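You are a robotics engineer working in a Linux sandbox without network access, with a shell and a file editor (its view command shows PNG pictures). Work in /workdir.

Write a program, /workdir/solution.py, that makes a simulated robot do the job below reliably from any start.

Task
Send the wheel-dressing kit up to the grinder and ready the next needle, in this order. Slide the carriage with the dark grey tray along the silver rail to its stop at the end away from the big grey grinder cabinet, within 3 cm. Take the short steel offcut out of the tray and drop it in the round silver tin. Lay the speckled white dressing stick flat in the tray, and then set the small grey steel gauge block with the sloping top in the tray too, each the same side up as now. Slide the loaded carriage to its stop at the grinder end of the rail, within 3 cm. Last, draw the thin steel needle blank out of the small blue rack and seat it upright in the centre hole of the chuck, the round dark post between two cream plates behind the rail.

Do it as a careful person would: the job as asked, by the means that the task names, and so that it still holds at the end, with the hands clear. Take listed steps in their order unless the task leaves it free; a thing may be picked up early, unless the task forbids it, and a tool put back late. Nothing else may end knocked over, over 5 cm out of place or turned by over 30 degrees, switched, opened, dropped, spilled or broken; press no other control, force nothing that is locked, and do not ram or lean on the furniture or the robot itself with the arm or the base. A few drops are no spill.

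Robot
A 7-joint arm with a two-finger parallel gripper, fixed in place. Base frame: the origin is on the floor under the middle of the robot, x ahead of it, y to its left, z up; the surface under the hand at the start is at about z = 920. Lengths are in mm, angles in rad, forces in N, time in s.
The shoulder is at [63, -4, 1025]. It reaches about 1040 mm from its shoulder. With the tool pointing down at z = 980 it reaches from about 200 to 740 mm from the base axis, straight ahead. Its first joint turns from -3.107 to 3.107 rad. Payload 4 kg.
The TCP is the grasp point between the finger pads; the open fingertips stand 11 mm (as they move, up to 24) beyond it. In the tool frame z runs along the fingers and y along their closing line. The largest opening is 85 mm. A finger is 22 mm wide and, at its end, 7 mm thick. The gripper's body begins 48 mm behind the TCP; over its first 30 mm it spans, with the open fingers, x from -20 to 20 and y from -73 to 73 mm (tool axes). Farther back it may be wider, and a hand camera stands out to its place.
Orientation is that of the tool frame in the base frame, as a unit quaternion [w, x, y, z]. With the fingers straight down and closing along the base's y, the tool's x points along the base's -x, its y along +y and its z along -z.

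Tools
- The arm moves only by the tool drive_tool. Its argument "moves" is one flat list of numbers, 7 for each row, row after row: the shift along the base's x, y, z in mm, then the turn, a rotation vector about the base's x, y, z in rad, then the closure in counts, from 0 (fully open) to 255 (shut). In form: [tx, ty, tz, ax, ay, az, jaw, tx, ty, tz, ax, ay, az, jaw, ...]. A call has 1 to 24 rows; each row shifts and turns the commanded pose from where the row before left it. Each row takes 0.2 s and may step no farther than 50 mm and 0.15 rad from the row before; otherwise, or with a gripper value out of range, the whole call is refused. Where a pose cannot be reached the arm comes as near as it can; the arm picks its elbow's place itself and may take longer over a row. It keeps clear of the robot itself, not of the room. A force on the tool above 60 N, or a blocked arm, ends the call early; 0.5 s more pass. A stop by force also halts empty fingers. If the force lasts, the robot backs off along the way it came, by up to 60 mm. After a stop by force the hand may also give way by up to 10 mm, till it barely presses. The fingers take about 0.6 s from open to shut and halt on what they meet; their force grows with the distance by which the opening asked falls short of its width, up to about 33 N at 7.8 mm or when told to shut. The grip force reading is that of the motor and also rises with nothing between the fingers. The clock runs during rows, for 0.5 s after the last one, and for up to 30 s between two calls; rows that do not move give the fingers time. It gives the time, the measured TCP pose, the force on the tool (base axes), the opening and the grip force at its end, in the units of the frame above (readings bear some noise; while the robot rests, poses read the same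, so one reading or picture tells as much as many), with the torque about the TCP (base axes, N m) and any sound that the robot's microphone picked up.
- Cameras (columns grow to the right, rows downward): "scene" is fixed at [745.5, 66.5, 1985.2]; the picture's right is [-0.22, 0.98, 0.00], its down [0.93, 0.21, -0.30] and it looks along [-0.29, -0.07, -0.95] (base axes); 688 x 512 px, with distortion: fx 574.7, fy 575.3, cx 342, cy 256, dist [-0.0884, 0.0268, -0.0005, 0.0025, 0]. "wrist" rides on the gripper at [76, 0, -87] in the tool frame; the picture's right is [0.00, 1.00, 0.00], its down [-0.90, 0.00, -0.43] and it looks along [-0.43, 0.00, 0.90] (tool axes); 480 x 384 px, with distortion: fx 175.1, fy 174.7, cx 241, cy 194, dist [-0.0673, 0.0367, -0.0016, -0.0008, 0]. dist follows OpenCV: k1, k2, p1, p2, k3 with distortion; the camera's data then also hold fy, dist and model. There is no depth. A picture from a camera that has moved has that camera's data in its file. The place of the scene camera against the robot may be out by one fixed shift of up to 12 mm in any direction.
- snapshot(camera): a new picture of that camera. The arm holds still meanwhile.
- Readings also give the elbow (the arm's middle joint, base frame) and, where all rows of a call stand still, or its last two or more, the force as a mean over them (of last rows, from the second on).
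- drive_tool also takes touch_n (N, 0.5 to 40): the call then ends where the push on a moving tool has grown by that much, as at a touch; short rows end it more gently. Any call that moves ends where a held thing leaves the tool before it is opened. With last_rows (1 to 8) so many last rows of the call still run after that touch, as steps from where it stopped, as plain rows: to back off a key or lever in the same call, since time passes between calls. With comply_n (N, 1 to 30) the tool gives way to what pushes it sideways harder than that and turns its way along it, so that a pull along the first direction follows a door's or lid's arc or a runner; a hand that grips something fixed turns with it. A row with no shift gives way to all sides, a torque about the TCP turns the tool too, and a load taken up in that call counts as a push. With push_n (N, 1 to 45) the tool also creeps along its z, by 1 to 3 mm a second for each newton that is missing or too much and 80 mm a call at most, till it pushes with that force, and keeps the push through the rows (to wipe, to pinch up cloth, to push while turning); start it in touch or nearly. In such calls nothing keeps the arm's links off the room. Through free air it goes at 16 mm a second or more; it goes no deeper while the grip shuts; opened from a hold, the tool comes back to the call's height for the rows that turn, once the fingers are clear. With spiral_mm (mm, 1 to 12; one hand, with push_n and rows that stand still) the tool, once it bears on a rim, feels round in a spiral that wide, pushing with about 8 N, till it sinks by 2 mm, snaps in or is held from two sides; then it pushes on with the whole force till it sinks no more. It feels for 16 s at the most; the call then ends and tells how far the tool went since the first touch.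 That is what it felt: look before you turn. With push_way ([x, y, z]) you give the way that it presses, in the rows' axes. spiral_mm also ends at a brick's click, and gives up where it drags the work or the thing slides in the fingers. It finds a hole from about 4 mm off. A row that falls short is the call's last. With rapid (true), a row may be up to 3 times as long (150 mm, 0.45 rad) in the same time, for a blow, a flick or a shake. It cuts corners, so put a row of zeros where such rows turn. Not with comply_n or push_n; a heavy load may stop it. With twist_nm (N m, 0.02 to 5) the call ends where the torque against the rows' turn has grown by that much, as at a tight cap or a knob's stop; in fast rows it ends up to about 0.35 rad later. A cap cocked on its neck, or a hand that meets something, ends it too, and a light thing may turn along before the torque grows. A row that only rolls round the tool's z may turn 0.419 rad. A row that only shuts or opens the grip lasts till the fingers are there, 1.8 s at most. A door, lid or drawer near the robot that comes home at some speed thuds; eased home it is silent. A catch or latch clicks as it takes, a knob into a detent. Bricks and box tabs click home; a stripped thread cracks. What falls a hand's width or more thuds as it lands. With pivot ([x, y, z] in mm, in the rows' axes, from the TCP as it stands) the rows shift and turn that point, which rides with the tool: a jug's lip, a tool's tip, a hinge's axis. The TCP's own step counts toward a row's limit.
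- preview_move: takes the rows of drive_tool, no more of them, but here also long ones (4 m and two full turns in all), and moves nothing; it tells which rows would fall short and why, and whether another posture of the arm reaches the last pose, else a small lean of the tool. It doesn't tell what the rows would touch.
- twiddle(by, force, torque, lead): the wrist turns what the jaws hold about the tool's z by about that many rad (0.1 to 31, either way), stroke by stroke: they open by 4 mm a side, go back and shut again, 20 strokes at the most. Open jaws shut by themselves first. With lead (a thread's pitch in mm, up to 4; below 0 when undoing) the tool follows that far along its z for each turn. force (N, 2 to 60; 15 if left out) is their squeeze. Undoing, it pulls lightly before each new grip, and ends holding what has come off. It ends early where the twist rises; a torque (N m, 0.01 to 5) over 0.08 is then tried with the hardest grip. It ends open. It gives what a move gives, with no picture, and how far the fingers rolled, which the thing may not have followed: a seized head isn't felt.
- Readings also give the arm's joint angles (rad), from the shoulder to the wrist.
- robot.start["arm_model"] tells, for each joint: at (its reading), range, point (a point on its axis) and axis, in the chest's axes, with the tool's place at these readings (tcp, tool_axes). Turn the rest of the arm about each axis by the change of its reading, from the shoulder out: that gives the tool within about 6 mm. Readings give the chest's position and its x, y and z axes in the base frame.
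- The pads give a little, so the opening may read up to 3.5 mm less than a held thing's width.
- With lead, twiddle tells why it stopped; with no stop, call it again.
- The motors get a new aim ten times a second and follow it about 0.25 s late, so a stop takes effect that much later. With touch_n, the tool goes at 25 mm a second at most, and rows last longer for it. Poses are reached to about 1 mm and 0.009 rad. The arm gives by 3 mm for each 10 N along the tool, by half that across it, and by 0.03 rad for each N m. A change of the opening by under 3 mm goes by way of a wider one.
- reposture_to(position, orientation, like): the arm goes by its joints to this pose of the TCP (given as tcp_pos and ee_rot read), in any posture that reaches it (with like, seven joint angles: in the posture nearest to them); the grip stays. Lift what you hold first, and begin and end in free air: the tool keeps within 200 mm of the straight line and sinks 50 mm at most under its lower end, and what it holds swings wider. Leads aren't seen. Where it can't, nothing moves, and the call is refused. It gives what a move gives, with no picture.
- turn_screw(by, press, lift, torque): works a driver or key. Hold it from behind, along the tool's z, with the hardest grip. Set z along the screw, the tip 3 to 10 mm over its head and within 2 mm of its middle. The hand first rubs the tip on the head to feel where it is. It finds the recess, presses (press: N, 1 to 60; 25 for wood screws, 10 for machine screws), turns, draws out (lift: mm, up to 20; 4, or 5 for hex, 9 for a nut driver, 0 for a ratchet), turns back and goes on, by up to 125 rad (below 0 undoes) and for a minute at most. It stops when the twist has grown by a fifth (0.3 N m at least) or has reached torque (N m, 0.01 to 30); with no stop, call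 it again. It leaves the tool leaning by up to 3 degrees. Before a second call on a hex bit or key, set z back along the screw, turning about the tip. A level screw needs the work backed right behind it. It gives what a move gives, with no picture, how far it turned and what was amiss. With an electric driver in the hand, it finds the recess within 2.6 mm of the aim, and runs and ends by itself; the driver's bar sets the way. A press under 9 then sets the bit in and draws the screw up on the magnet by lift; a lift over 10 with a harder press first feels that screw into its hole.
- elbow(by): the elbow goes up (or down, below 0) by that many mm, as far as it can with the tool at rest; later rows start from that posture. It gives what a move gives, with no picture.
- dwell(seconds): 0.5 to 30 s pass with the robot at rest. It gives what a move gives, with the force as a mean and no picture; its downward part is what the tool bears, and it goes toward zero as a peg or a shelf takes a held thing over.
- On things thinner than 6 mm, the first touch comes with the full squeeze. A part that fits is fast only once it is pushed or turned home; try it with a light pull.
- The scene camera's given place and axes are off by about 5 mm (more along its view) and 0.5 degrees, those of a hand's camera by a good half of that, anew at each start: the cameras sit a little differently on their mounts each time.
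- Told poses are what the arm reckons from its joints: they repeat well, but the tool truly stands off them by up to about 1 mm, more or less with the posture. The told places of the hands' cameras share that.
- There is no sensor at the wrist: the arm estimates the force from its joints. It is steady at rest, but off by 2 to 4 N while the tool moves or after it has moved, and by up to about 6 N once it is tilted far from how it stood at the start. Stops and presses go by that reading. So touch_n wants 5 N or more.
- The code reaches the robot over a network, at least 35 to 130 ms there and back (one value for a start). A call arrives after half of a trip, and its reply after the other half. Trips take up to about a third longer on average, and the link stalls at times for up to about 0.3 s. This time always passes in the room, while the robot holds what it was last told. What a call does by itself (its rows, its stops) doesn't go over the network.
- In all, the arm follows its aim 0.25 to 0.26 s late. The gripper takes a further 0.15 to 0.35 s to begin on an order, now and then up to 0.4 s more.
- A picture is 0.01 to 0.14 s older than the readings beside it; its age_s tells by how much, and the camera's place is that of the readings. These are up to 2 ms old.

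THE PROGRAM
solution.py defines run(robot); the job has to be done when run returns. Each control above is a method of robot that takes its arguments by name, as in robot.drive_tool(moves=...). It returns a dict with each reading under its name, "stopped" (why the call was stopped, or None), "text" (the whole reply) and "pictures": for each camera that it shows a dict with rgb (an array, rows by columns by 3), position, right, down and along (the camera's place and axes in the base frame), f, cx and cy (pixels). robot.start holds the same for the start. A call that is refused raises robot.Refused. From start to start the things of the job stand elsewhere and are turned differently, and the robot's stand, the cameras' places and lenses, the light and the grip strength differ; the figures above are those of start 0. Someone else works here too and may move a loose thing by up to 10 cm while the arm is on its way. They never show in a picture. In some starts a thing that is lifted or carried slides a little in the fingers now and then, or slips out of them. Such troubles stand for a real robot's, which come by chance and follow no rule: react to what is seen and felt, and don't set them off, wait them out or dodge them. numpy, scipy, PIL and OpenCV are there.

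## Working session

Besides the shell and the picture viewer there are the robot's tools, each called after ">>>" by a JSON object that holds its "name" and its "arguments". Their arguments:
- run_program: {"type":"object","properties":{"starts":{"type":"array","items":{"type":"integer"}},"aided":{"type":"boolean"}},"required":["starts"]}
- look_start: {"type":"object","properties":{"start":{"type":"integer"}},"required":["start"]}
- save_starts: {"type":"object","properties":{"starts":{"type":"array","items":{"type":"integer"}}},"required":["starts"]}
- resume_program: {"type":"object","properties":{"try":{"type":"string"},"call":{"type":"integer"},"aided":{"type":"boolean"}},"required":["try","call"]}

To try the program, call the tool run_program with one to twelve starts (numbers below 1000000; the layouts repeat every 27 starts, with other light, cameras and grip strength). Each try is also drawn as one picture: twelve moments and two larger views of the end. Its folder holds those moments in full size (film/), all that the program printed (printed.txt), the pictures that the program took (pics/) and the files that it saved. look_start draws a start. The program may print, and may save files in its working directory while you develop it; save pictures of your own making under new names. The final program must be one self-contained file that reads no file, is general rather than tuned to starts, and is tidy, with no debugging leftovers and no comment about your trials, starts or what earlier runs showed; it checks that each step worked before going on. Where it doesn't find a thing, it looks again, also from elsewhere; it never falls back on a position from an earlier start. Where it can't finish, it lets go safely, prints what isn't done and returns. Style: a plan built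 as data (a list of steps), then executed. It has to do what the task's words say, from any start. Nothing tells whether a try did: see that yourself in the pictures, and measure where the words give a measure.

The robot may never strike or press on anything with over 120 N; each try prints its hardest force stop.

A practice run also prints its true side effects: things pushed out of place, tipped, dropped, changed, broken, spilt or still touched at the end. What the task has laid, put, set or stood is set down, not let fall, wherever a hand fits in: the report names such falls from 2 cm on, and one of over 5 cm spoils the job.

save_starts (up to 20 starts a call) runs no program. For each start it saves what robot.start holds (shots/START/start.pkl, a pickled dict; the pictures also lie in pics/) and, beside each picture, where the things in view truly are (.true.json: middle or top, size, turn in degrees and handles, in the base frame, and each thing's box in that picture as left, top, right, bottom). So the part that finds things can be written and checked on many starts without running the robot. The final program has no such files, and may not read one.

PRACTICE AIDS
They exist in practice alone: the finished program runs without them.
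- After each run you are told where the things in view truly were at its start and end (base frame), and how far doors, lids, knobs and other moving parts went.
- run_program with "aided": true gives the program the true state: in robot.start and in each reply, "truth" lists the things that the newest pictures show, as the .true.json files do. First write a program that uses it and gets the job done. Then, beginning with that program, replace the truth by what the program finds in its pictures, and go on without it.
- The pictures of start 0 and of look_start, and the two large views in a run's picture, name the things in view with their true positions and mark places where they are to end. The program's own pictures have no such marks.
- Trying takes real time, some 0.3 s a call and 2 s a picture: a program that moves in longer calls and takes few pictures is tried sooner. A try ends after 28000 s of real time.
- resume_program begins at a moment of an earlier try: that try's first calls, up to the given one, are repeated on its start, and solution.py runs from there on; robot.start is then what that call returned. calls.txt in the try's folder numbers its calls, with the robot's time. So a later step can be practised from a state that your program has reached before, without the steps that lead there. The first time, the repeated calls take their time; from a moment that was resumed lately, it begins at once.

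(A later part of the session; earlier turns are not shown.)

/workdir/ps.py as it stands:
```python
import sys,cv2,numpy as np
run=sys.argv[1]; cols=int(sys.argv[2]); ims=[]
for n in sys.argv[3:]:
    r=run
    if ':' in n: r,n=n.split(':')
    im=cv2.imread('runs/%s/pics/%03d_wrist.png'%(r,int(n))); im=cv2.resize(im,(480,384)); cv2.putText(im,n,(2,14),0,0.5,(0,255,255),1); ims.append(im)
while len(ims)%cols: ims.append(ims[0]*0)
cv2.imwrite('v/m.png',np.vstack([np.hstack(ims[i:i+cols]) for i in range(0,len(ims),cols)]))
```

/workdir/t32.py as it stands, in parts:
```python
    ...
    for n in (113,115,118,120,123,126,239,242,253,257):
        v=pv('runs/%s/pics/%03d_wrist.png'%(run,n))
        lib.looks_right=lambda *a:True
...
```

>>> {"name": "run_program", "arguments": {"starts": [2025,2036,2037,2038,2039,2040,2041,2042,2043,2044,2045,2046]}}

```text
start 2025: the program ran to its end; ended at 329 s after 135 calls; force stops 0; side effects: none; picture: runs/045_start2025/film.png
truly, at the start (base frame, mm): shuttle carriage middle [633.0, -150.0, 978.0], slid to 250.0 (shut 0.0, open 600.0); steel offcut middle [630.0, -170.0, 986.0], turned 0.0 degrees; scrap tin middle [359.0, -264.0, 945.0], turned -109.0 degrees; white dressing stick middle [429.0, 349.0, 932.0], turned -175.0 degrees; shuttle tray top [631.0, -150.0, 984.0], turned -90.0 degrees; angle gauge block middle [420.0, 100.0, 932.0], turned -128.0 degrees; needle blank middle [416.0, 6.0, 986.0], turned -90.0 degrees; index chuck bore top [735.0, 117.0, 1000.0], turned -90.0 degrees; blue needle rack middle [450.0, 8.0, 942.0], turned 0.0 degrees; white index wheel middle [704.0, 318.0, 975.0], turned to 0.0 degrees (shut 0.0, open 240.0); banded card pack middle [452.0, 595.0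, 957.0], turned -90.0 degrees; card holder middle [450.0, 595.0, 950.0], turned -90.0 degrees; index chuck middle [735.0, 117.0, 1006.0], turned to 0.0 degrees (shut 0.0, open 240.0)
truly, at the end (base frame, mm): shuttle carriage middle [633.0, -400.0, 978.0], slid to -0.0 (shut 0.0, open 600.0); steel offcut middle [362.0, -265.0, 927.0], turned -91.0 degrees; scrap tin middle [359.0, -264.0, 945.0], turned -109.0 degrees; white dressing stick middle [612.0, -376.0, 996.0], turned 90.0 degrees; shuttle tray top [631.0, -400.0, 984.0], turned -90.0 degrees; angle gauge block middle [639.0, -478.0, 996.0], turned 90.0 degrees; needle blank middle [733.0, 117.0, 1059.0], turned -83.0 degrees; index chuck bore top [735.0, 117.0, 1000.0], turned -90.0 degrees; blue needle rack middle [451.0, 8.0, 942.0], turned 0.0 degrees; index chuck middle [735.0, 117.0, 1006.0], turned to 0.0 degrees (shut 0.0, open 240.0); needle pallet middle [760.0, -71.0, 1176.0], turned -91.0 degrees; needle pallet middle [760.0, -72.0, 1135.0], turned -90.0 degrees; needle pallet middle [761.0, -73.0, 1155.0], turned -90.0 degrees; needle pallet middle [761.0, -72.0, 1196.0], turned -90.0 degrees; needle pallet middle [761.0, -71.0, 1114.0], turned -91.0 degrees; needle pallet middle [760.0, -73.0, 1094.0], turned -90.0 degrees
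truly, parts that move: shuttle carriage slides from 0 (shut) to 600 (open) mm: 250 at the start, -0 to 600 on the way, -0 at the end; white index wheel turns from 0 (shut) to 240 (open) degrees: 0 at the start, 0 to 0 on the way, 0 at the end; index chuck turns from 0 (shut) to 240 (open) degrees: 0 at the start, 0 to 0 on the way, 0 at the end; speed switch turns from 0 (shut) to 90 (open) degrees: 0 at the start, 0 to 0 on the way, 0 at the end; start button slides from 0 (shut) to 4 (open) mm: -0 at the start, -0 to -0 on the way, -0 at the end; mode switch turns from 0 (shut) to 90 (open) degrees: 0 at the start, 0 to 0 on the way, 0 at the end; coolant switch turns from 0 (shut) to 90 (open) degrees: 0 at the start, 0 to 0 on the way, 0 at the end; stop button slides from 0 (shut) to 4 (open) mm: -0 at the start, -0 to -0 on the way, -0 at the end
Done: look over the bench
Done: slide the carriage to its stop away from the grinder
Done: drop the offcut in the tin
Done: lay the dressing stick in the tray
Done: set the gauge block in the tray
Done: slide the carriage to its stop at the grinder
Done: seat the needle in the chuck
Done: take the hand away

start 2036: the program ran to its end; ended at 363 s after 164 calls; force stops 0; side effects: none; picture: runs/045_start2036/film.png
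truly, at the start (base frame, mm): shuttle carriage middle [583.0, -150.0, 978.0], slid to 250.0 (shut 0.0, open 600.0); steel offcut middle [580.0, -170.0, 986.0], turned 0.0 degrees; scrap tin middle [413.0, -258.0, 945.0], turned 126.0 degrees; white dressing stick middle [374.0, 169.0, 932.0], turned -133.0 degrees; shuttle tray top [581.0, -150.0, 984.0], turned -90.0 degrees; angle gauge block middle [303.0, 317.0, 932.0], turned -73.0 degrees; needle blank middle [334.0, 48.0, 986.0], turned -90.0 degrees; index chuck bore top [685.0, 117.0, 1000.0], turned -90.0 degrees; blue needle rack middle [368.0, 50.0, 942.0], turned 0.0 degrees; needle pallet middle [710.0, -71.0, 1176.0], turned -90.0 degrees; needle pallet middle [711.0, -72.0, 1196.0], turned -90.0 degrees; needle pallet middle [711.0, -73.0, 1155.0], turned -89.0 degrees; needle pallet middle [710.0, -72.0, 1135.0], turned -90.0 degrees; needle pallet middle [711.0, -71.0, 1114.0], turned -91.0 degrees; needle pallet middle [710.0, -73.0, 1094.0], turned -90.0 degrees; needle pallet middle [711.0, -72.0, 1073.0], turned -90.0 degrees
truly, at the end (base frame, mm): shuttle carriage middle [583.0, -400.0, 978.0], slid to -0.0 (shut 0.0, open 600.0); steel offcut middle [415.0, -259.0, 927.0], turned -90.0 degrees; scrap tin middle [413.0, -258.0, 945.0], turned 126.0 degrees; white dressing stick middle [561.0, -376.0, 996.0], turned -90.0 degrees; shuttle tray top [581.0, -400.0, 984.0], turned -90.0 degrees; angle gauge block middle [591.0, -480.0, 996.0], turned -90.0 degrees; needle blank middle [687.0, 117.0, 1059.0], turned -98.0 degrees; index chuck bore top [685.0, 117.0, 1000.0], turned -90.0 degrees; blue needle rack middle [368.0, 50.0, 942.0], turned 1.0 degrees; index chuck middle [685.0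, 117.0, 1006.0], turned to 0.0 degrees (shut 0.0, open 240.0); needle pallet middle [710.0, -71.0, 1176.0], turned -90.0 degrees; needle pallet middle [710.0, -72.0, 1135.0], turned -90.0 degrees; needle pallet middle [711.0, -73.0, 1155.0], turned -89.0 degrees; needle pallet middle [711.0, -72.0, 1196.0], turned -90.0 degrees; needle pallet middle [711.0, -71.0, 1114.0], turned -91.0 degrees; needle pallet middle [710.0, -73.0, 1094.0], turned -90.0 degrees
truly, parts that move: shuttle carriage slides from 0 (shut) to 600 (open) mm: 250 at the start, -0 to 600 on the way, -0 at the end; index chuck turns from 0 (shut) to 240 (open) degrees: 0 at the start, 0 to 0 on the way, 0 at the end; white index wheel turns from 0 (shut) to 240 (open) degrees: 0 at the start, 0 to 0 on the way, 0 at the end; speed switch turns from 0 (shut) to 90 (open) degrees: 0 at the start, 0 to 0 on the way, 0 at the end; mode switch turns from 0 (shut) to 90 (open) degrees: 0 at the start, 0 to 0 on the way, 0 at the end; start button slides from 0 (shut) to 4 (open) mm: -0 at the start, -0 to -0 on the way, -0 at the end; coolant switch turns from 0 (shut) to 90 (open) degrees: 0 at the start, 0 to 0 on the way, 0 at the end; stop button slides from 0 (shut) to 4 (open) mm: -0 at the start, -0 to -0 on the way, -0 at the end
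Done: look over the bench
Done: slide the carriage to its stop away from the grinder
Done: drop the offcut in the tin
Done: lay the dressing stick in the tray
Done: set the gauge block in the tray
Done: slide the carriage to its stop at the grinder
seat the needle in the chuck: the needle slid in the fingers and did not come out of the rack
Done: seat the needle in the chuck
Done: take the hand away

start 2037: the program ran to its end; ended at 331 s after 146 calls; force stops 0; side effects: none; picture: runs/045_start2037/film.png
truly, at the start (base frame, mm): shuttle carriage middle [583.0, -150.0, 978.0], slid to 250.0 (shut 0.0, open 600.0); steel offcut middle [580.0, -170.0, 986.0], turned 0.0 degrees; scrap tin middle [350.0, -66.0, 945.0], turned 155.0 degrees; white dressing stick middle [397.0, 456.0, 932.0], turned -11.0 degrees; shuttle tray top [581.0, -150.0, 984.0], turned -90.0 degrees; angle gauge block middle [355.0, 196.0, 932.0], turned 86.0 degrees; needle blank middle [366.0, 93.0, 986.0], turned -90.0 degrees; index chuck bore top [685.0, 117.0, 1000.0], turned -90.0 degrees; blue needle rack middle [400.0, 95.0, 942.0], turned 0.0 degrees; banded card pack middle [402.0, 595.0, 957.0], turned -90.0 degrees; card holder middle [400.0, 595.0, 950.0], turned -90.0 degrees
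truly, at the end (base frame, mm): shuttle carriage middle [583.0, -400.0, 978.0], slid to -0.0 (shut 0.0, open 600.0); steel offcut middle [353.0, -66.0, 927.0], turned -90.0 degrees; scrap tin middle [350.0, -66.0, 945.0], turned 155.0 degrees; white dressing stick middle [560.0, -376.0, 996.0], turned -89.0 degrees; shuttle tray top [581.0, -400.0, 984.0], turned -90.0 degrees; angle gauge block middle [592.0, -478.0, 996.0], turned 91.0 degrees; needle blank middle [685.0, 117.0, 1059.0], turned -96.0 degrees; index chuck bore top [685.0, 117.0, 1000.0], turned -90.0 degrees; blue needle rack middle [400.0, 95.0, 942.0], turned 0.0 degrees; index chuck middle [685.0, 117.0, 1006.0], turned to 0.0 degrees (shut 0.0, open 240.0); needle pallet middle [710.0, -71.0, 1176.0], turned -91.0 degrees; needle pallet middle [710.0, -72.0, 1135.0], turned -90.0 degrees; needle pallet middle [711.0, -73.0, 1155.0], turned -90.0 degrees; needle pallet middle [711.0, -72.0, 1196.0], turned -90.0 degrees; needle pallet middle [711.0, -71.0, 1114.0], turned -91.0 degrees; needle pallet middle [710.0, -73.0, 1094.0], turned -90.0 degrees
truly, parts that move: shuttle carriage slides from 0 (shut) to 600 (open) mm: 250 at the start, -0 to 600 on the way, -0 at the end; white index wheel turns from 0 (shut) to 240 (open) degrees: 0 at the start, 0 to 0 on the way, 0 at the end; index chuck turns from 0 (shut) to 240 (open) degrees: 0 at the start, 0 to 0 on the way, 0 at the end; speed switch turns from 0 (shut) to 90 (open) degrees: 0 at the start, 0 to 0 on the way, 0 at the end; mode switch turns from 0 (shut) to 90 (open) degrees: 0 at the start, 0 to 0 on the way, 0 at the end; coolant switch turns from 0 (shut) to 90 (open) degrees: 0 at the start, 0 to 0 on the way, 0 at the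 end; start button slides from 0 (shut) to 4 (open) mm: -0 at the start, -0 to -0 on the way, -0 at the end; stop button slides from 0 (shut) to 4 (open) mm: -0 at the start, -0 to -0 on the way, -0 at the end
Done: look over the bench
Done: slide the carriage to its stop away from the grinder
Done: drop the offcut in the tin
Done: lay the dressing stick in the tray
Done: set the gauge block in the tray
Done: slide the carriage to its stop at the grinder
Done: seat the needle in the chuck
Done: take the hand away

start 2038: the program ran to its end; ended at 333 s after 140 calls; force stops 0; side effects: none; picture: runs/045_start2038/film.png
truly, at the start (base frame, mm): shuttle carriage middle [533.0, -150.0, 978.0], slid to 250.0 (shut 0.0, open 600.0); steel offcut middle [530.0, -170.0, 986.0], turned 0.0 degrees; scrap tin middle [364.0, -62.0, 945.0], turned -13.0 degrees; white dressing stick middle [302.0, 447.0, 932.0], turned 162.0 degrees; shuttle tray top [531.0, -150.0, 984.0], turned -90.0 degrees; angle gauge block middle [260.0, 328.0, 932.0], turned 168.0 degrees; needle blank middle [316.0, 75.0, 986.0], turned -90.0 degrees; index chuck bore top [635.0, 117.0, 1000.0], turned -90.0 degrees; blue needle rack middle [350.0, 77.0, 942.0], turned 0.0 degrees; needle pallet middle [661.0, -72.0, 1196.0], turned -90.0 degrees; needle pallet middle [661.0, -73.0, 1155.0], turned -89.0 degrees; needle pallet middle [661.0, -71.0, 1114.0], turned -91.0 degrees; needle pallet middle [660.0, -73.0, 1094.0], turned -90.0 degrees; needle pallet middle [661.0, -72.0, 1073.0], turned -90.0 degrees; needle pallet middle [660.0, -71.0, 1053.0], turned -90.0 degrees; needle pallet middle [661.0, -73.0, 1033.0], turned -90.0 degrees
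truly, at the end (base frame, mm): shuttle carriage middle [533.0, -400.0, 978.0], slid to -0.0 (shut 0.0, open 600.0); steel offcut middle [365.0, -61.0, 927.0], turned -90.0 degrees; scrap tin middle [364.0, -62.0, 945.0], turned -13.0 degrees; white dressing stick middle [509.0, -378.0, 996.0], turned 90.0 degrees; shuttle tray top [531.0, -400.0, 984.0], turned -90.0 degrees; angle gauge block middle [536.0, -484.0, 996.0], turned 90.0 degrees; needle blank middle [633.0, 117.0, 1059.0], turned -96.0 degrees; index chuck bore top [635.0, 117.0, 1000.0], turned -90.0 degrees; blue needle rack middle [351.0, 78.0, 942.0], turned -1.0 degrees; index chuck middle [635.0, 117.0, 1006.0], turned to 0.0 degrees (shut 0.0, open 240.0); needle pallet middle [660.0, -71.0, 1176.0], turned -90.0 degrees; needle pallet middle [660.0, -72.0, 1135.0], turned -90.0 degrees; needle pallet middle [661.0, -73.0, 1155.0], turned -89.0 degrees; needle pallet middle [661.0, -72.0, 1196.0], turned -90.0 degrees; needle pallet middle [661.0, -71.0, 1114.0], turned -91.0 degrees; needle pallet middle [660.0, -73.0, 1094.0], turned -90.0 degrees
truly, parts that move: shuttle carriage slides from 0 (shut) to 600 (open) mm: 250 at the start, -0 to 600 on the way, -0 at the end; speed switch turns from 0 (shut) to 90 (open) degrees: 0 at the start, 0 to 0 on the way, 0 at the end; index chuck turns from 0 (shut) to 240 (open) degrees: 0 at the start, 0 to 0 on the way, 0 at the end; white index wheel turns from 0 (shut) to 240 (open) degrees: 0 at the start, 0 to 0 on the way, 0 at the end; mode switch turns from 0 (shut) to 90 (open) degrees: 0 at the start, 0 to 0 on the way, 0 at the end; start button slides from 0 (shut) to 4 (open) mm: -0 at the start, -0 to -0 on the way, -0 at the end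; stop button slides from 0 (shut) to 4 (open) mm: -0 at the start, -0 to -0 on the way, -0 at the end
Done: look over the bench
Done: slide the carriage to its stop away from the grinder
Done: drop the offcut in the tin
Done: lay the dressing stick in the tray
Done: set the gauge block in the tray
Done: slide the carriage to its stop at the grinder
Done: seat the needle in the chuck
Done: take the hand away

start 2039: the program ran to its end; ended at 318 s after 135 calls; force stops 0; side effects: none; picture: runs/045_start2039/film.png
truly, at the start (base frame, mm): shuttle carriage middle [583.0, -100.0, 978.0], slid to 250.0 (shut 0.0, open 600.0); steel offcut middle [580.0, -120.0, 986.0], turned 0.0 degrees; scrap tin middle [414.0, -152.0, 945.0], turned 44.0 degrees; white dressing stick middle [454.0, 126.0, 932.0], turned -93.0 degrees; shuttle tray top [581.0, -100.0, 984.0], turned -90.0 degrees; angle gauge block middle [462.0, 439.0, 932.0], turned 47.0 degrees; needle blank middle [366.0, -3.0, 986.0], turned -90.0 degrees; index chuck bore top [685.0, 167.0, 1000.0], turned -90.0 degrees; blue needle rack middle [400.0, -1.0, 942.0], turned 0.0 degrees
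truly, at the end (base frame, mm): shuttle carriage middle [583.0, -350.0, 978.0], slid to -0.0 (shut 0.0, open 600.0); steel offcut middle [417.0, -149.0, 927.0], turned -89.0 degrees; scrap tin middle [414.0, -152.0, 945.0], turned 44.0 degrees; white dressing stick middle [560.0, -327.0, 996.0], turned -90.0 degrees; shuttle tray top [581.0, -350.0, 984.0], turned -90.0 degrees; angle gauge block middle [592.0, -428.0, 996.0], turned 90.0 degrees; needle blank middle [685.0, 168.0, 1059.0], turned -73.0 degrees; index chuck bore top [685.0, 167.0, 1000.0], turned -90.0 degrees; blue needle rack middle [400.0, -1.0, 942.0], turned 0.0 degrees; index chuck middle [685.0, 167.0, 1006.0], turned to 0.0 degrees (shut 0.0, open 240.0); needle pallet middle [710.0, -21.0, 1176.0], turned -91.0 degrees; needle pallet middle [710.0, -22.0, 1135.0], turned -90.0 degrees; needle pallet middle [711.0, -23.0, 1155.0], turned -90.0 degrees; needle pallet middle [711.0, -22.0, 1196.0], turned -90.0 degrees; needle pallet middle [711.0, -21.0, 1114.0], turned -91.0 degrees; needle pallet middle [710.0, -23.0, 1094.0], turned -90.0 degrees
truly, parts that move: shuttle carriage slides from 0 (shut) to 600 (open) mm: 250 at the start, -0 to 600 on the way, -0 at the end; index chuck turns from 0 (shut) to 240 (open) degrees: 0 at the start, 0 to 0 on the way, 0 at the end; white index wheel turns from 0 (shut) to 240 (open) degrees: 0 at the start, 0 to 0 on the way, 0 at the end; speed switch turns from 0 (shut) to 90 (open) degrees: 0 at the start, 0 to 0 on the way, 0 at the end; mode switch turns from 0 (shut) to 90 (open) degrees: 0 at the start, 0 to 0 on the way, 0 at the end; start button slides from 0 (shut) to 4 (open) mm: -0 at the start, -0 to -0 on the way, -0 at the end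; coolant switch turns from 0 (shut) to 90 (open) degrees: 0 at the start, 0 to 0 on the way, 0 at the end; stop button slides from 0 (shut) to 4 (open) mm: -0 at the start, -0 to -0 on the way, -0 at the end
Done: look over the bench
Done: slide the carriage to its stop away from the grinder
Done: drop the offcut in the tin
Done: lay the dressing stick in the tray
Done: set the gauge block in the tray
Done: slide the carriage to its stop at the grinder
Done: seat the needle in the chuck
Done: take the hand away

start 2040: the program ran to its end; ended at 323 s after 133 calls; force stops 0; side effects: none; picture: runs/045_start2040/film.png
truly, at the start (base frame, mm): shuttle carriage middle [583.0, -50.0, 978.0], slid to 250.0 (shut 0.0, open 600.0); steel offcut middle [580.0, -70.0, 986.0], turned 0.0 degrees; scrap tin middle [451.0, -202.0, 945.0], turned 79.0 degrees; white dressing stick middle [421.0, 480.0, 932.0], turned -158.0 degrees; shuttle tray top [581.0, -50.0, 984.0], turned -90.0 degrees; angle gauge block middle [411.0, 313.0, 932.0], turned -130.0 degrees; needle blank middle [366.0, 103.0, 986.0], turned -90.0 degrees; index chuck bore top [685.0, 217.0, 1000.0], turned -90.0 degrees; start button middle [163.0, -328.0, 1220.0], slid to -0.0 (shut 0.0, open 4.0); speed switch middle [165.0, -323.0, 1100.0], turned to 0.0 degrees (shut 0.0, open 90.0); stop button middle [88.0, -300.0, 1220.0], slid to -0.0 (shut 0.0, open 4.0); mode switch middle [165.0, -323.0, 1000.0], turned to 0.0 degrees (shut 0.0, open 90.0); coolant switch middle [66.0, -286.0, 1100.0], turned to 0.0 degrees (shut 0.0, open 90.0); blue needle rack middle [400.0, 105.0, 942.0], turned 0.0 degrees; reset button middle [13.0, -271.0, 1220.0], slid to -0.0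 (shut 0.0, open 4.0); needle pallet middle [710.0, 29.0, 1176.0], turned -91.0 degrees
truly, at the end (base frame, mm): shuttle carriage middle [583.0, -300.0, 978.0], slid to -0.0 (shut 0.0, open 600.0); steel offcut middle [454.0, -199.0, 927.0], turned -92.0 degrees; scrap tin middle [451.0, -202.0, 945.0], turned 79.0 degrees; white dressing stick middle [559.0, -275.0, 996.0], turned -90.0 degrees; shuttle tray top [581.0, -300.0, 984.0], turned -90.0 degrees; angle gauge block middle [588.0, -379.0, 996.0], turned -90.0 degrees; needle blank middle [684.0, 215.0, 1059.0], turned -91.0 degrees; index chuck bore top [685.0, 217.0, 1000.0], turned -90.0 degrees; blue needle rack middle [400.0, 105.0, 942.0], turned 0.0 degrees; index chuck middle [685.0, 217.0, 1006.0], turned to 0.0 degrees (shut 0.0, open 240.0); needle pallet middle [710.0, 29.0, 1176.0], turned -91.0 degrees; needle pallet middle [710.0, 28.0, 1135.0], turned -90.0 degrees; needle pallet middle [711.0, 27.0, 1155.0], turned -90.0 degrees; needle pallet middle [711.0, 28.0, 1196.0], turned -90.0 degrees; needle pallet middle [711.0, 29.0, 1114.0], turned -91.0 degrees; needle pallet middle [710.0, 27.0, 1094.0], turned -90.0 degrees
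truly, parts that move: shuttle carriage slides from 0 (shut) to 600 (open) mm: 250 at the start, -0 to 600 on the way, -0 at the end; start button slides from 0 (shut) to 4 (open) mm: -0 at the start, -0 to -0 on the way, -0 at the end; speed switch turns from 0 (shut) to 90 (open) degrees: 0 at the start, 0 to 0 on the way, 0 at the end; stop button slides from 0 (shut) to 4 (open) mm: -0 at the start, -0 to -0 on the way, -0 at the end; mode switch turns from 0 (shut) to 90 (open) degrees: 0 at the start, 0 to 0 on the way, 0 at the end; coolant switch turns from 0 (shut) to 90 (open) degrees: 0 at the start, 0 to 0 on the way, 0 at the end; reset button slides from 0 (shut) to 4 (open) mm: -0 at the start, -0 to -0 on the way, -0 at the end; index chuck turns from 0 (shut) to 240 (open) degrees: 0 at the start, 0 to 0 on the way, 0 at the end
Done: look over the bench
Done: slide the carriage to its stop away from the grinder
Done: drop the offcut in the tin
Done: lay the dressing stick in the tray
Done: set the gauge block in the tray
Done: slide the carriage to its stop at the grinder
Done: seat the needle in the chuck
Done: take the hand away

start 2041: the program ran to its end; ended at 341 s after 142 calls; force stops 0; side effects: none; picture: runs/045_start2041/film.png
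truly, at the start (base frame, mm): shuttle carriage middle [583.0, -100.0, 978.0], slid to 250.0 (shut 0.0, open 600.0); steel offcut middle [580.0, -120.0, 986.0], turned 0.0 degrees; scrap tin middle [342.0, -146.0, 945.0], turned 21.0 degrees; white dressing stick middle [374.0, 254.0, 932.0], turned -13.0 degrees; shuttle tray top [581.0, -100.0, 984.0], turned -90.0 degrees; angle gauge block middle [312.0, 425.0, 932.0], turned 171.0 degrees; needle blank middle [366.0, 61.0, 986.0], turned -90.0 degrees; index chuck bore top [685.0, 167.0, 1000.0], turned -90.0 degrees; speed switch middle [165.0, -373.0, 1100.0], turned to 0.0 degrees (shut 0.0, open 90.0); mode switch middle [165.0, -373.0, 1000.0], turned to 0.0 degrees (shut 0.0, open 90.0); coolant switch middle [66.0, -336.0, 1100.0], turned to 0.0 degrees (shut 0.0, open 90.0); blue needle rack middle [400.0, 63.0, 942.0], turned 0.0 degrees; needle pallet middle [710.0, -21.0, 1176.0], turned -91.0 degrees; needle pallet middle [711.0, -22.0, 1196.0], turned -90.0 degrees; needle pallet middle [711.0, -23.0, 1155.0], turned -90.0 degrees; needle pallet middle [710.0, -22.0, 1135.0], turned -90.0 degrees
truly, at the end (base frame, mm): shuttle carriage middle [583.0, -350.0, 978.0], slid to -0.0 (shut 0.0, open 600.0); steel offcut middle [344.0, -143.0, 927.0], turned -90.0 degrees; scrap tin middle [342.0, -146.0, 945.0], turned 21.0 degrees; white dressing stick middle [561.0, -326.0, 996.0], turned -90.0 degrees; shuttle tray top [581.0, -350.0, 984.0], turned -90.0 degrees; angle gauge block middle [591.0, -429.0, 996.0], turned 90.0 degrees; needle blank middle [685.0, 166.0, 1059.0], turned -86.0 degrees; index chuck bore top [685.0, 167.0, 1000.0], turned -90.0 degrees; blue needle rack middle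 [400.0, 63.0, 942.0], turned 0.0 degrees; index chuck middle [685.0, 167.0, 1006.0], turned to 0.0 degrees (shut 0.0, open 240.0); needle pallet middle [710.0, -21.0, 1176.0], turned -91.0 degrees; needle pallet middle [710.0, -22.0, 1135.0], turned -90.0 degrees; needle pallet middle [711.0, -23.0, 1155.0], turned -90.0 degrees; needle pallet middle [711.0, -22.0, 1196.0], turned -90.0 degrees; needle pallet middle [711.0, -21.0, 1114.0], turned -91.0 degrees; white index wheel middle [654.0, 368.0, 975.0], turned to 0.0 degrees (shut 0.0, open 240.0)
truly, parts that move: shuttle carriage slides from 0 (shut) to 600 (open) mm: 250 at the start, -0 to 600 on the way, -0 at the end; speed switch turns from 0 (shut) to 90 (open) degrees: 0 at the start, 0 to 0 on the way, 0 at the end; mode switch turns from 0 (shut) to 90 (open) degrees: 0 at the start, 0 to 0 on the way, 0 at the end; coolant switch turns from 0 (shut) to 90 (open) degrees: 0 at the start, 0 to 0 on the way, 0 at the end; start button slides from 0 (shut) to 4 (open) mm: -0 at the start, -0 to -0 on the way, -0 at the end; index chuck turns from 0 (shut) to 240 (open) degrees: 0 at the start, 0 to 0 on the way, 0 at the end; white index wheel turns from 0 (shut) to 240 (open) degrees: 0 at the start, 0 to 0 on the way, 0 at the end
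Done: look over the bench
Done: slide the carriage to its stop away from the grinder
Done: drop the offcut in the tin
Done: lay the dressing stick in the tray
Done: set the gauge block in the tray
Done: slide the carriage to its stop at the grinder
Done: seat the needle in the chuck
Done: take the hand away

start 2042: the program ran to its end; ended at 1584 s after 871 calls; force stops 0; side effects: none; picture: runs/045_start2042/film.png
truly, at the start (base frame, mm): shuttle carriage middle [583.0, -100.0, 978.0], slid to 250.0 (shut 0.0, open 600.0); steel offcut middle [580.0, -120.0, 986.0], turned 0.0 degrees; scrap tin middle [478.0, -133.0, 945.0], turned 24.0 degrees; white dressing stick middle [446.0, 448.0, 932.0], turned -77.0 degrees; shuttle tray top [581.0, -100.0, 984.0], turned -90.0 degrees; angle gauge block middle [459.0, 591.0, 932.0], turned 3.0 degrees; needle blank middle [406.0, 98.0, 986.0], turned -90.0 degrees; index chuck bore top [685.0, 167.0, 1000.0], turned -90.0 degrees; blue needle rack middle [440.0, 100.0, 942.0], turned 0.0 degrees; needle pallet middle [710.0, -21.0, 1176.0], turned -91.0 degrees; needle pallet middle [711.0, -22.0, 1196.0], turned -90.0 degrees; needle pallet middle [711.0, -23.0, 1155.0], turned -90.0 degrees; needle pallet middle [710.0, -22.0, 1135.0], turned -90.0 degrees; needle pallet middle [711.0, -21.0, 1114.0], turned -91.0 degrees; needle pallet middle [710.0, -23.0, 1094.0], turned -90.0 degrees; needle pallet middle [711.0, -22.0, 1073.0], turned -90.0 degrees
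truly, at the end (base frame, mm): shuttle carriage middle [583.0, -350.0, 978.0], slid to -0.0 (shut 0.0, open 600.0); steel offcut middle [483.0, -132.0, 927.0], turned -92.0 degrees; scrap tin middle [478.0, -133.0, 945.0], turned 24.0 degrees; white dressing stick middle [559.0, -326.0, 996.0], turned -90.0 degrees; shuttle tray top [581.0, -350.0, 984.0], turned -90.0 degrees; angle gauge block middle [570.0, -433.0, 996.0], turned -91.0 degrees; index chuck bore top [685.0, 167.0, 1000.0], turned -90.0 degrees; blue needle rack middle [442.0, 100.0, 942.0], turned -1.0 degrees; index chuck middle [685.0, 167.0, 1006.0], turned to 0.0 degrees (shut 0.0, open 240.0); needle pallet middle [710.0, -21.0, 1176.0], turned -91.0 degrees; needle pallet middle [710.0, -22.0, 1135.0], turned -90.0 degrees; needle pallet middle [711.0, -23.0, 1155.0], turned -90.0 degrees; needle pallet middle [711.0, -22.0, 1196.0], turned -90.0 degrees; needle pallet middle [711.0, -21.0, 1114.0], turned -91.0 degrees; white index wheel middle [654.0, 368.0, 975.0], turned to 0.0 degrees (shut 0.0, open 240.0); needle pallet middle [710.0, -23.0, 1094.0], turned -90.0 degrees
truly, parts that move: shuttle carriage slides from 0 (shut) to 600 (open) mm: 250 at the start, -0 to 600 on the way, -0 at the end; speed switch turns from 0 (shut) to 90 (open) degrees: 0 at the start, 0 to 0 on the way, 0 at the end; start button slides from 0 (shut) to 4 (open) mm: -0 at the start, -0 to -0 on the way, -0 at the end; index chuck turns from 0 (shut) to 240 (open) degrees: 0 at the start, 0 to 0 on the way, 0 at the end; white index wheel turns from 0 (shut) to 240 (open) degrees: 0 at the start, 0 to 0 on the way, 0 at the end; mode switch turns from 0 (shut) to 90 (open) degrees: 0 at the start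, 0 to 0 on the way, 0 at the end; stop button slides from 0 (shut) to 4 (open) mm: -0 at the start, -0 to -0 on the way, -0 at the end; coolant switch turns from 0 (shut) to 90 (open) degrees: 0 at the start, 0 to 0 on the way, 0 at the end
Done: look over the bench
Done: slide the carriage to its stop away from the grinder
Done: drop the offcut in the tin
lay the dressing stick in the tray: the dressing stick slipped out of the fingers
Done: lay the dressing stick in the tray
Done: set the gauge block in the tray
Done: slide the carriage to its stop at the grinder
seat the needle in the chuck: the needle slipped out of the fingers
seat the needle in the chuck: the hand does not fit around the needle
seat the needle in the chuck: the hand does not fit around the needle
seat the needle in the chuck: the hand does not fit around the needle
seat the needle in the chuck: the hand does not fit around the needle
seat the needle in the chuck: the hand does not fit around the needle
seat the needle in the chuck: the hand does not fit around the needle
seat the needle in the chuck: the hand does not fit around the needle
seat the needle in the chuck: the hand does not fit around the needle
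seat the needle in the chuck: the hand does not fit around the needle
Not done: seat the needle in the chuck; take the hand away

start 2043: the program ran to its end; ended at 325 s after 133 calls; force stops 0; side effects: none; picture: runs/045_start2043/film.png
truly, at the start (base frame, mm): shuttle carriage middle [583.0, -100.0, 978.0], slid to 250.0 (shut 0.0, open 600.0); steel offcut middle [580.0, -120.0, 986.0], turned 0.0 degrees; scrap tin middle [398.0, -315.0, 945.0], turned 50.0 degrees; white dressing stick middle [374.0, 405.0, 932.0], turned 62.0 degrees; shuttle tray top [581.0, -100.0, 984.0], turned -90.0 degrees; angle gauge block middle [467.0, 328.0, 932.0], turned -109.0 degrees; needle blank middle [366.0, 21.0, 986.0], turned -90.0 degrees; index chuck bore top [685.0, 167.0, 1000.0], turned -90.0 degrees; blue needle rack middle [400.0, 23.0, 942.0], turned 0.0 degrees; white index wheel middle [654.0, 368.0, 975.0], turned to 0.0 degrees (shut 0.0, open 240.0)
truly, at the end (base frame, mm): shuttle carriage middle [583.0, -350.0, 978.0], slid to -0.0 (shut 0.0, open 600.0); steel offcut middle [401.0, -315.0, 927.0], turned -90.0 degrees; scrap tin middle [398.0, -315.0, 945.0], turned 50.0 degrees; white dressing stick middle [560.0, -326.0, 996.0], turned 90.0 degrees; shuttle tray top [581.0, -350.0, 984.0], turned -90.0 degrees; angle gauge block middle [590.0, -428.0, 996.0], turned -90.0 degrees; needle blank middle [685.0, 167.0, 1059.0], turned -78.0 degrees; index chuck bore top [685.0, 167.0, 1000.0], turned -90.0 degrees; blue needle rack middle [400.0, 22.0, 942.0], turned 1.0 degrees; index chuck middle [685.0, 167.0, 1006.0], turned to 0.0 degrees (shut 0.0, open 240.0); needle pallet middle [710.0, -21.0, 1176.0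], turned -91.0 degrees; needle pallet middle [710.0, -22.0, 1135.0], turned -90.0 degrees; needle pallet middle [711.0, -23.0, 1155.0], turned -90.0 degrees; needle pallet middle [711.0, -22.0, 1196.0], turned -90.0 degrees; needle pallet middle [711.0, -21.0, 1114.0], turned -91.0 degrees; needle pallet middle [710.0, -23.0, 1094.0], turned -90.0 degrees
truly, parts that move: shuttle carriage slides from 0 (shut) to 600 (open) mm: 250 at the start, -0 to 600 on the way, -0 at the end; white index wheel turns from 0 (shut) to 240 (open) degrees: 0 at the start, 0 to 0 on the way, 0 at the end; index chuck turns from 0 (shut) to 240 (open) degrees: 0 at the start, 0 to 0 on the way, 0 at the end; speed switch turns from 0 (shut) to 90 (open) degrees: 0 at the start, 0 to 0 on the way, 0 at the end; mode switch turns from 0 (shut) to 90 (open) degrees: 0 at the start, 0 to 0 on the way, 0 at the end; coolant switch turns from 0 (shut) to 90 (open) degrees: 0 at the start, 0 to 0 on the way, 0 at the end
Done: look over the bench
Done: slide the carriage to its stop away from the grinder
Done: drop the offcut in the tin
Done: lay the dressing stick in the tray
Done: set the gauge block in the tray
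Done: slide the carriage to its stop at the grinder
Done: seat the needle in the chuck
Done: take the hand away

start 2044: the program ran to its end; ended at 366 s after 173 calls; force stops 0; side effects: none; picture: runs/045_start2044/film.png
truly, at the start (base frame, mm): shuttle carriage middle [583.0, -50.0, 978.0], slid to 250.0 (shut 0.0, open 600.0); steel offcut middle [580.0, -70.0, 986.0], turned 0.0 degrees; scrap tin middle [348.0, 69.0, 945.0], turned 72.0 degrees; white dressing stick middle [322.0, 359.0, 932.0], turned 136.0 degrees; shuttle tray top [581.0, -50.0, 984.0], turned -90.0 degrees; angle gauge block middle [365.0, 484.0, 932.0], turned -111.0 degrees; needle blank middle [366.0, 208.0, 986.0], turned -90.0 degrees; index chuck bore top [685.0, 217.0, 1000.0], turned -90.0 degrees; blue needle rack middle [400.0, 210.0, 942.0], turned 0.0 degrees; needle pallet middle [710.0, 29.0, 1176.0], turned -91.0 degrees; needle pallet middle [711.0, 28.0, 1196.0], turned -90.0 degrees; needle pallet middle [711.0, 27.0, 1155.0], turned -90.0 degrees; needle pallet middle [710.0, 28.0, 1135.0], turned -90.0 degrees; needle pallet middle [711.0, 29.0, 1114.0], turned -91.0 degrees; needle pallet middle [710.0, 27.0, 1094.0], turned -90.0 degrees; needle pallet middle [711.0, 28.0, 1073.0], turned -90.0 degrees
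truly, at the end (base frame, mm): shuttle carriage middle [583.0, -300.0, 978.0], slid to -0.0 (shut 0.0, open 600.0); steel offcut middle [350.0, 70.0, 926.0], turned -91.0 degrees; scrap tin middle [348.0, 69.0, 945.0], turned 72.0 degrees; white dressing stick middle [562.0, -276.0, 996.0], turned 90.0 degrees; shuttle tray top [581.0, -300.0, 984.0], turned -90.0 degrees; angle gauge block middle [591.0, -376.0, 996.0], turned -90.0 degrees; needle blank middle [685.0, 217.0, 1059.0], turned -106.0 degrees; index chuck bore top [685.0, 217.0, 1000.0], turned -90.0 degrees; blue needle rack middle [400.0, 210.0, 942.0], turned 0.0 degrees; index chuck middle [685.0, 217.0, 1006.0], turned to 0.0 degrees (shut 0.0, open 240.0); needle pallet middle [710.0, 29.0, 1176.0], turned -91.0 degrees; needle pallet middle [710.0, 28.0, 1135.0], turned -90.0 degrees; needle pallet middle [711.0, 27.0, 1155.0], turned -90.0 degrees; needle pallet middle [711.0, 28.0, 1196.0], turned -90.0 degrees; needle pallet middle [711.0, 29.0, 1114.0], turned -91.0 degrees; white index wheel middle [654.0, 418.0, 975.0], turned to 0.0 degrees (shut 0.0, open 240.0)
truly, parts that move: shuttle carriage slides from 0 (shut) to 600 (open) mm: 250 at the start, -0 to 600 on the way, -0 at the end; index chuck turns from 0 (shut) to 240 (open) degrees: 0 at the start, 0 to 0 on the way, 0 at the end; white index wheel turns from 0 (shut) to 240 (open) degrees: 0 at the start, 0 to 0 on the way, 0 at the end; speed switch turns from 0 (shut) to 90 (open) degrees: 0 at the start, 0 to 0 on the way, 0 at the end; mode switch turns from 0 (shut) to 90 (open) degrees: 0 at the start, 0 to 0 on the way, 0 at the end; coolant switch turns from 0 (shut) to 90 (open) degrees: 0 at the start, 0 to 0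 on the way, 0 at the end
Done: look over the bench
Done: slide the carriage to its stop away from the grinder
drop the offcut in the tin: the offcut slipped out of the fingers
Done: drop the offcut in the tin
Done: lay the dressing stick in the tray
Done: set the gauge block in the tray
Done: slide the carriage to its stop at the grinder
Done: seat the needle in the chuck
Done: take the hand away

start 2045: the program ran to its end; ended at 328 s after 139 calls; force stops 0; side effects: none; picture: runs/045_start2045/film.png
truly, at the start (base frame, mm): shuttle carriage middle [583.0, -50.0, 978.0], slid to 250.0 (shut 0.0, open 600.0); steel offcut middle [580.0, -70.0, 986.0], turned 0.0 degrees; scrap tin middle [487.0, 39.0, 945.0], turned -65.0 degrees; white dressing stick middle [443.0, 329.0, 932.0], turned -22.0 degrees; shuttle tray top [581.0, -50.0, 984.0], turned -90.0 degrees; angle gauge block middle [390.0, 506.0, 932.0], turned -180.0 degrees; index chuck bore top [685.0, 217.0, 1000.0], turned -90.0 degrees; blue needle rack middle [454.0, 150.0, 942.0], turned 0.0 degrees
truly, at the end (base frame, mm): shuttle carriage middle [583.0, -300.0, 978.0], slid to -0.0 (shut 0.0, open 600.0); steel offcut middle [491.0, 38.0, 926.0], turned -88.0 degrees; scrap tin middle [487.0, 39.0, 945.0], turned -65.0 degrees; white dressing stick middle [561.0, -280.0, 996.0], turned -90.0 degrees; shuttle tray top [581.0, -300.0, 984.0], turned -90.0 degrees; angle gauge block middle [590.0, -380.0, 996.0], turned 90.0 degrees; needle blank middle [683.0, 216.0, 1059.0], turned -91.0 degrees; index chuck bore top [685.0, 217.0, 1000.0], turned -90.0 degrees; blue needle rack middle [454.0, 148.0, 942.0], turned 2.0 degrees; index chuck middle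 [685.0, 217.0, 1006.0], turned to 0.0 degrees (shut 0.0, open 240.0); needle pallet middle [710.0, 29.0, 1176.0], turned -91.0 degrees; needle pallet middle [710.0, 28.0, 1135.0], turned -90.0 degrees; needle pallet middle [711.0, 27.0, 1155.0], turned -90.0 degrees; needle pallet middle [711.0, 28.0, 1196.0], turned -90.0 degrees; needle pallet middle [711.0, 29.0, 1114.0], turned -91.0 degrees; needle pallet middle [710.0, 27.0, 1094.0], turned -90.0 degrees
truly, parts that move: shuttle carriage slides from 0 (shut) to 600 (open) mm: 250 at the start, -0 to 600 on the way, -0 at the end; index chuck turns from 0 (shut) to 240 (open) degrees: 0 at the start, 0 to 0 on the way, 0 at the end; white index wheel turns from 0 (shut) to 240 (open) degrees: 0 at the start, 0 to 0 on the way, 0 at the end; speed switch turns from 0 (shut) to 90 (open) degrees: 0 at the start, 0 to 0 on the way, 0 at the end; mode switch turns from 0 (shut) to 90 (open) degrees: 0 at the start, 0 to 0 on the way, 0 at the end
Done: look over the bench
Done: slide the carriage to its stop away from the grinder
Done: drop the offcut in the tin
Done: lay the dressing stick in the tray
Done: set the gauge block in the tray
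Done: slide the carriage to its stop at the grinder
Done: seat the needle in the chuck
Done: take the hand away

start 2046: the program ran to its end; ended at 314 s after 135 calls; force stops 0; side effects: none; picture: runs/045_start2046/film.png
truly, at the start (base frame, mm): shuttle carriage middle [633.0, -150.0, 978.0], slid to 250.0 (shut 0.0, open 600.0); steel offcut middle [630.0, -170.0, 986.0], turned 0.0 degrees; scrap tin middle [519.0, -350.0, 945.0], turned -78.0 degrees; white dressing stick middle [334.0, 312.0, 932.0], turned -92.0 degrees; shuttle tray top [631.0, -150.0, 984.0], turned -90.0 degrees; angle gauge block middle [527.0, 413.0, 932.0], turned 7.0 degrees; needle blank middle [416.0, 18.0, 986.0], turned -90.0 degrees; index chuck bore top [735.0, 117.0, 1000.0], turned -90.0 degrees; banded card pack middle [452.0, 595.0, 957.0], turned -90.0 degrees; card holder middle [450.0, 595.0, 950.0], turned -90.0 degrees; blue needle rack middle [450.0, 20.0, 942.0], turned 0.0 degrees; white index wheel middle [704.0, 318.0, 975.0], turned to 0.0 degrees (shut 0.0, open 240.0)
truly, at the end (base frame, mm): shuttle carriage middle [633.0, -400.0, 978.0], slid to -0.0 (shut 0.0, open 600.0); steel offcut middle [522.0, -350.0, 927.0], turned -90.0 degrees; scrap tin middle [519.0, -350.0, 945.0], turned -78.0 degrees; white dressing stick middle [610.0, -376.0, 996.0], turned -90.0 degrees; shuttle tray top [631.0, -400.0, 984.0], turned -90.0 degrees; angle gauge block middle [640.0, -483.0, 996.0], turned -90.0 degrees; needle blank middle [734.0, 118.0, 1059.0], turned -83.0 degrees; index chuck bore top [735.0, 117.0, 1000.0], turned -90.0 degrees; blue needle rack middle [451.0, 20.0, 942.0], turned 0.0 degrees; index chuck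 middle [735.0, 117.0, 1006.0], turned to 0.0 degrees (shut 0.0, open 240.0); needle pallet middle [760.0, -71.0, 1176.0], turned -91.0 degrees; needle pallet middle [760.0, -72.0, 1135.0], turned -90.0 degrees; needle pallet middle [761.0, -73.0, 1155.0], turned -90.0 degrees; needle pallet middle [761.0, -72.0, 1196.0], turned -90.0 degrees; needle pallet middle [761.0, -71.0, 1114.0], turned -91.0 degrees; white index wheel middle [704.0, 318.0, 975.0], turned to 0.0 degrees (shut 0.0, open 240.0)
truly, parts that move: shuttle carriage slides from 0 (shut) to 600 (open) mm: 250 at the start, -0 to 600 on the way, -0 at the end; white index wheel turns from 0 (shut) to 240 (open) degrees: 0 at the start, 0 to 0 on the way, 0 at the end; index chuck turns from 0 (shut) to 240 (open) degrees: 0 at the start, 0 to 0 on the way, 0 at the end; speed switch turns from 0 (shut) to 90 (open) degrees: 0 at the start, 0 to 0 on the way, 0 at the end; mode switch turns from 0 (shut) to 90 (open) degrees: 0 at the start, 0 to 0 on the way, 0 at the end; start button slides from 0 (shut) to 4 (open) mm: -0 at the start, -0 to -0 on the way, -0 at the end; stop button slides from 0 (shut) to 4 (open) mm: -0 at the start, -0 to -0 on the way, -0 at the end; coolant switch turns from 0 (shut) to 90 (open) degrees: 0 at the start, 0 to 0 on the way, 0 at the end
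Done: look over the bench
Done: slide the carriage to its stop away from the grinder
Done: drop the offcut in the tin
Done: lay the dressing stick in the tray
Done: set the gauge block in the tray
Done: slide the carriage to its stop at the grinder
Done: seat the needle in the chuck
Done: take the hand away
```

```bash
cd /workdir && cp -r src src_045 && ls runs/045_start2042/pics | grep png | sed 's/_wrist.png//' | tr '\n' ' ' | cut -c1-600; echo; sed -n 125,175p runs/045_start2042/calls.txt | tr '\n' ';'
```

```text
000_scene.png 000 004 005_scene.png 007 010 012 015 018 031 034 038 043 055 061 064 066 070 078_scene.png 081 085 098 100 105 119 121 133 135 138 140 142 144 148 154 156 159 165 167 169 171 173 175 177 179 182 184 186 188 190 192 194 198 200 202 204 206 210 212 214 217 219 222 224 226 228 230 232 234 238 242 244 246 250 252 254 256 258 260 262 264 267 269 271 273 275 277 279 281 283 285 287 289 292 294 296 298 301 303 305 309 311 313 315 317 319 323 327 329 331 334 336 338 341 343 345 347 349 351 353 355 357 359 361 363 365 368 370 372 375 377 379 382 384 386 388 391 394 396 398 400 402 404 40

125 315.0 s drive_tool;126 315.1 s snapshot;127 316.4 s drive_tool;128 316.5 s snapshot;129 318.8 s drive_tool;130 320.1 s drive_tool;131 320.2 s snapshot;132 322.8 s drive_tool;133 324.5 s drive_tool;134 326.3 s drive_tool;135 328.4 s drive_tool;136 328.5 s snapshot;137 329.8 s drive_tool;138 329.9 s snapshot;139 332.1 s drive_tool;140 332.2 s snapshot;141 335.1 s drive_tool;142 335.2 s snapshot;143 337.6 s drive_tool;144 337.8 s snapshot;145 339.0 s drive_tool;146 339.2 s snapshot;147 340.4 s drive_tool;148 340.6 s snapshot;149 342.6 s drive_tool;150 342.7 s snapshot;151 345.8 s drive_tool;152 345.9 s snapshot;153 347.2 s drive_tool;154 347.3 s snapshot;155 348.6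 s drive_tool;156 348.7 s snapshot;157 350.6 s drive_tool;158 350.7 s snapshot;159 354.0 s drive_tool;160 354.1 s snapshot;161 355.4 s drive_tool;162 355.5 s snapshot;163 356.8 s drive_tool;164 356.9 s snapshot;165 363.0 s drive_tool;166 364.0 s drive_tool;167 364.1 s snapshot;168 365.4 s drive_tool;169 365.5 s snapshot;170 366.8 s drive_tool;171 366.9 s snapshot;172 372.8 s drive_tool;173 373.0 s snapshot;174 377.1 s drive_tool;175 377.2 s snapshot;
```

View /workdir/runs/045_start2042/film.png

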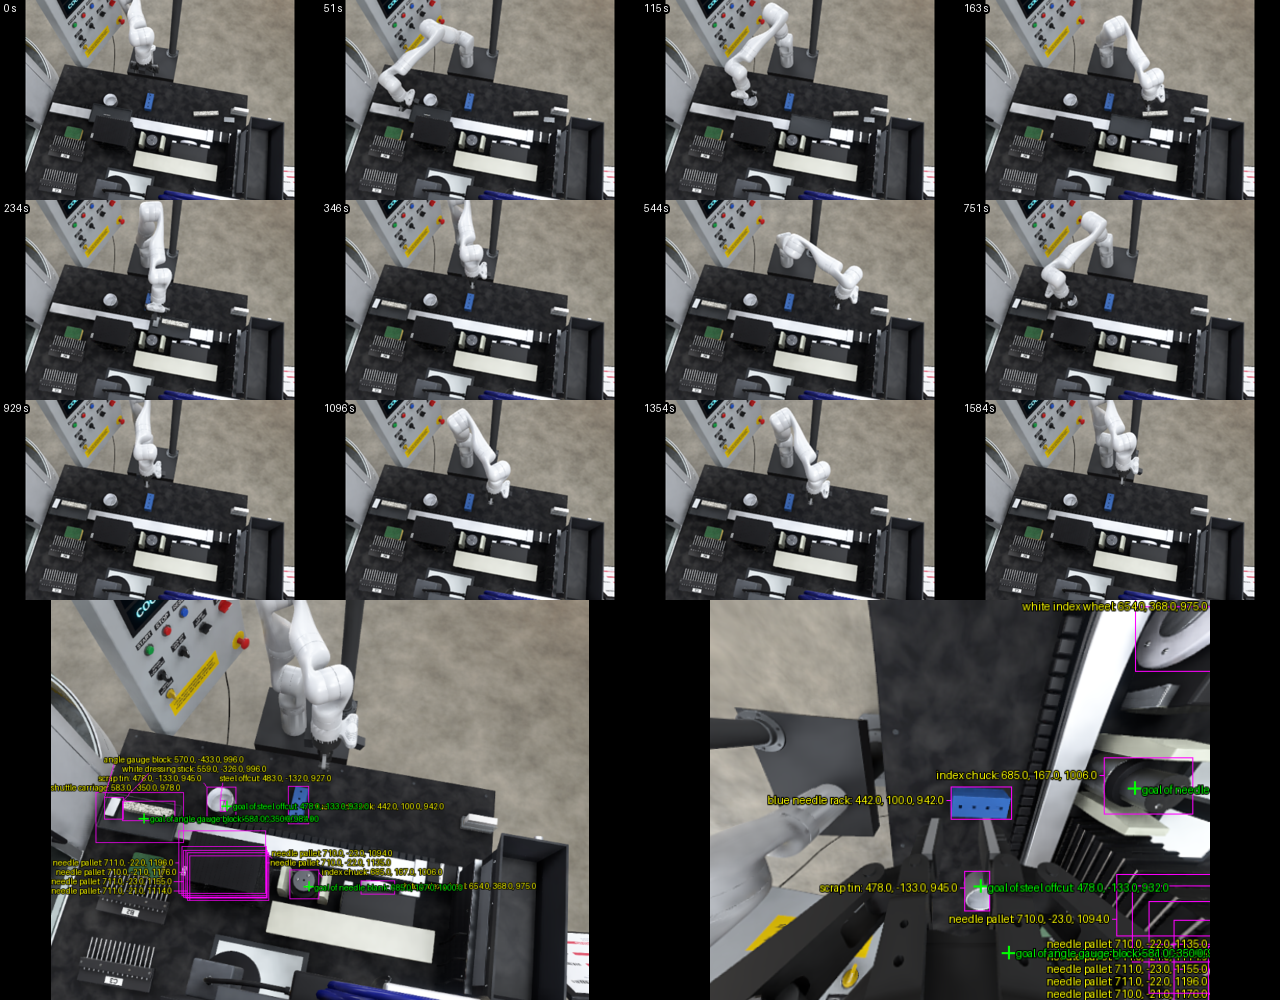

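```bash
cd /workdir && python3 ps.py 045_start2042 3 148 154 156 159 165 167 169 171 173
```

```text
(no output)
```

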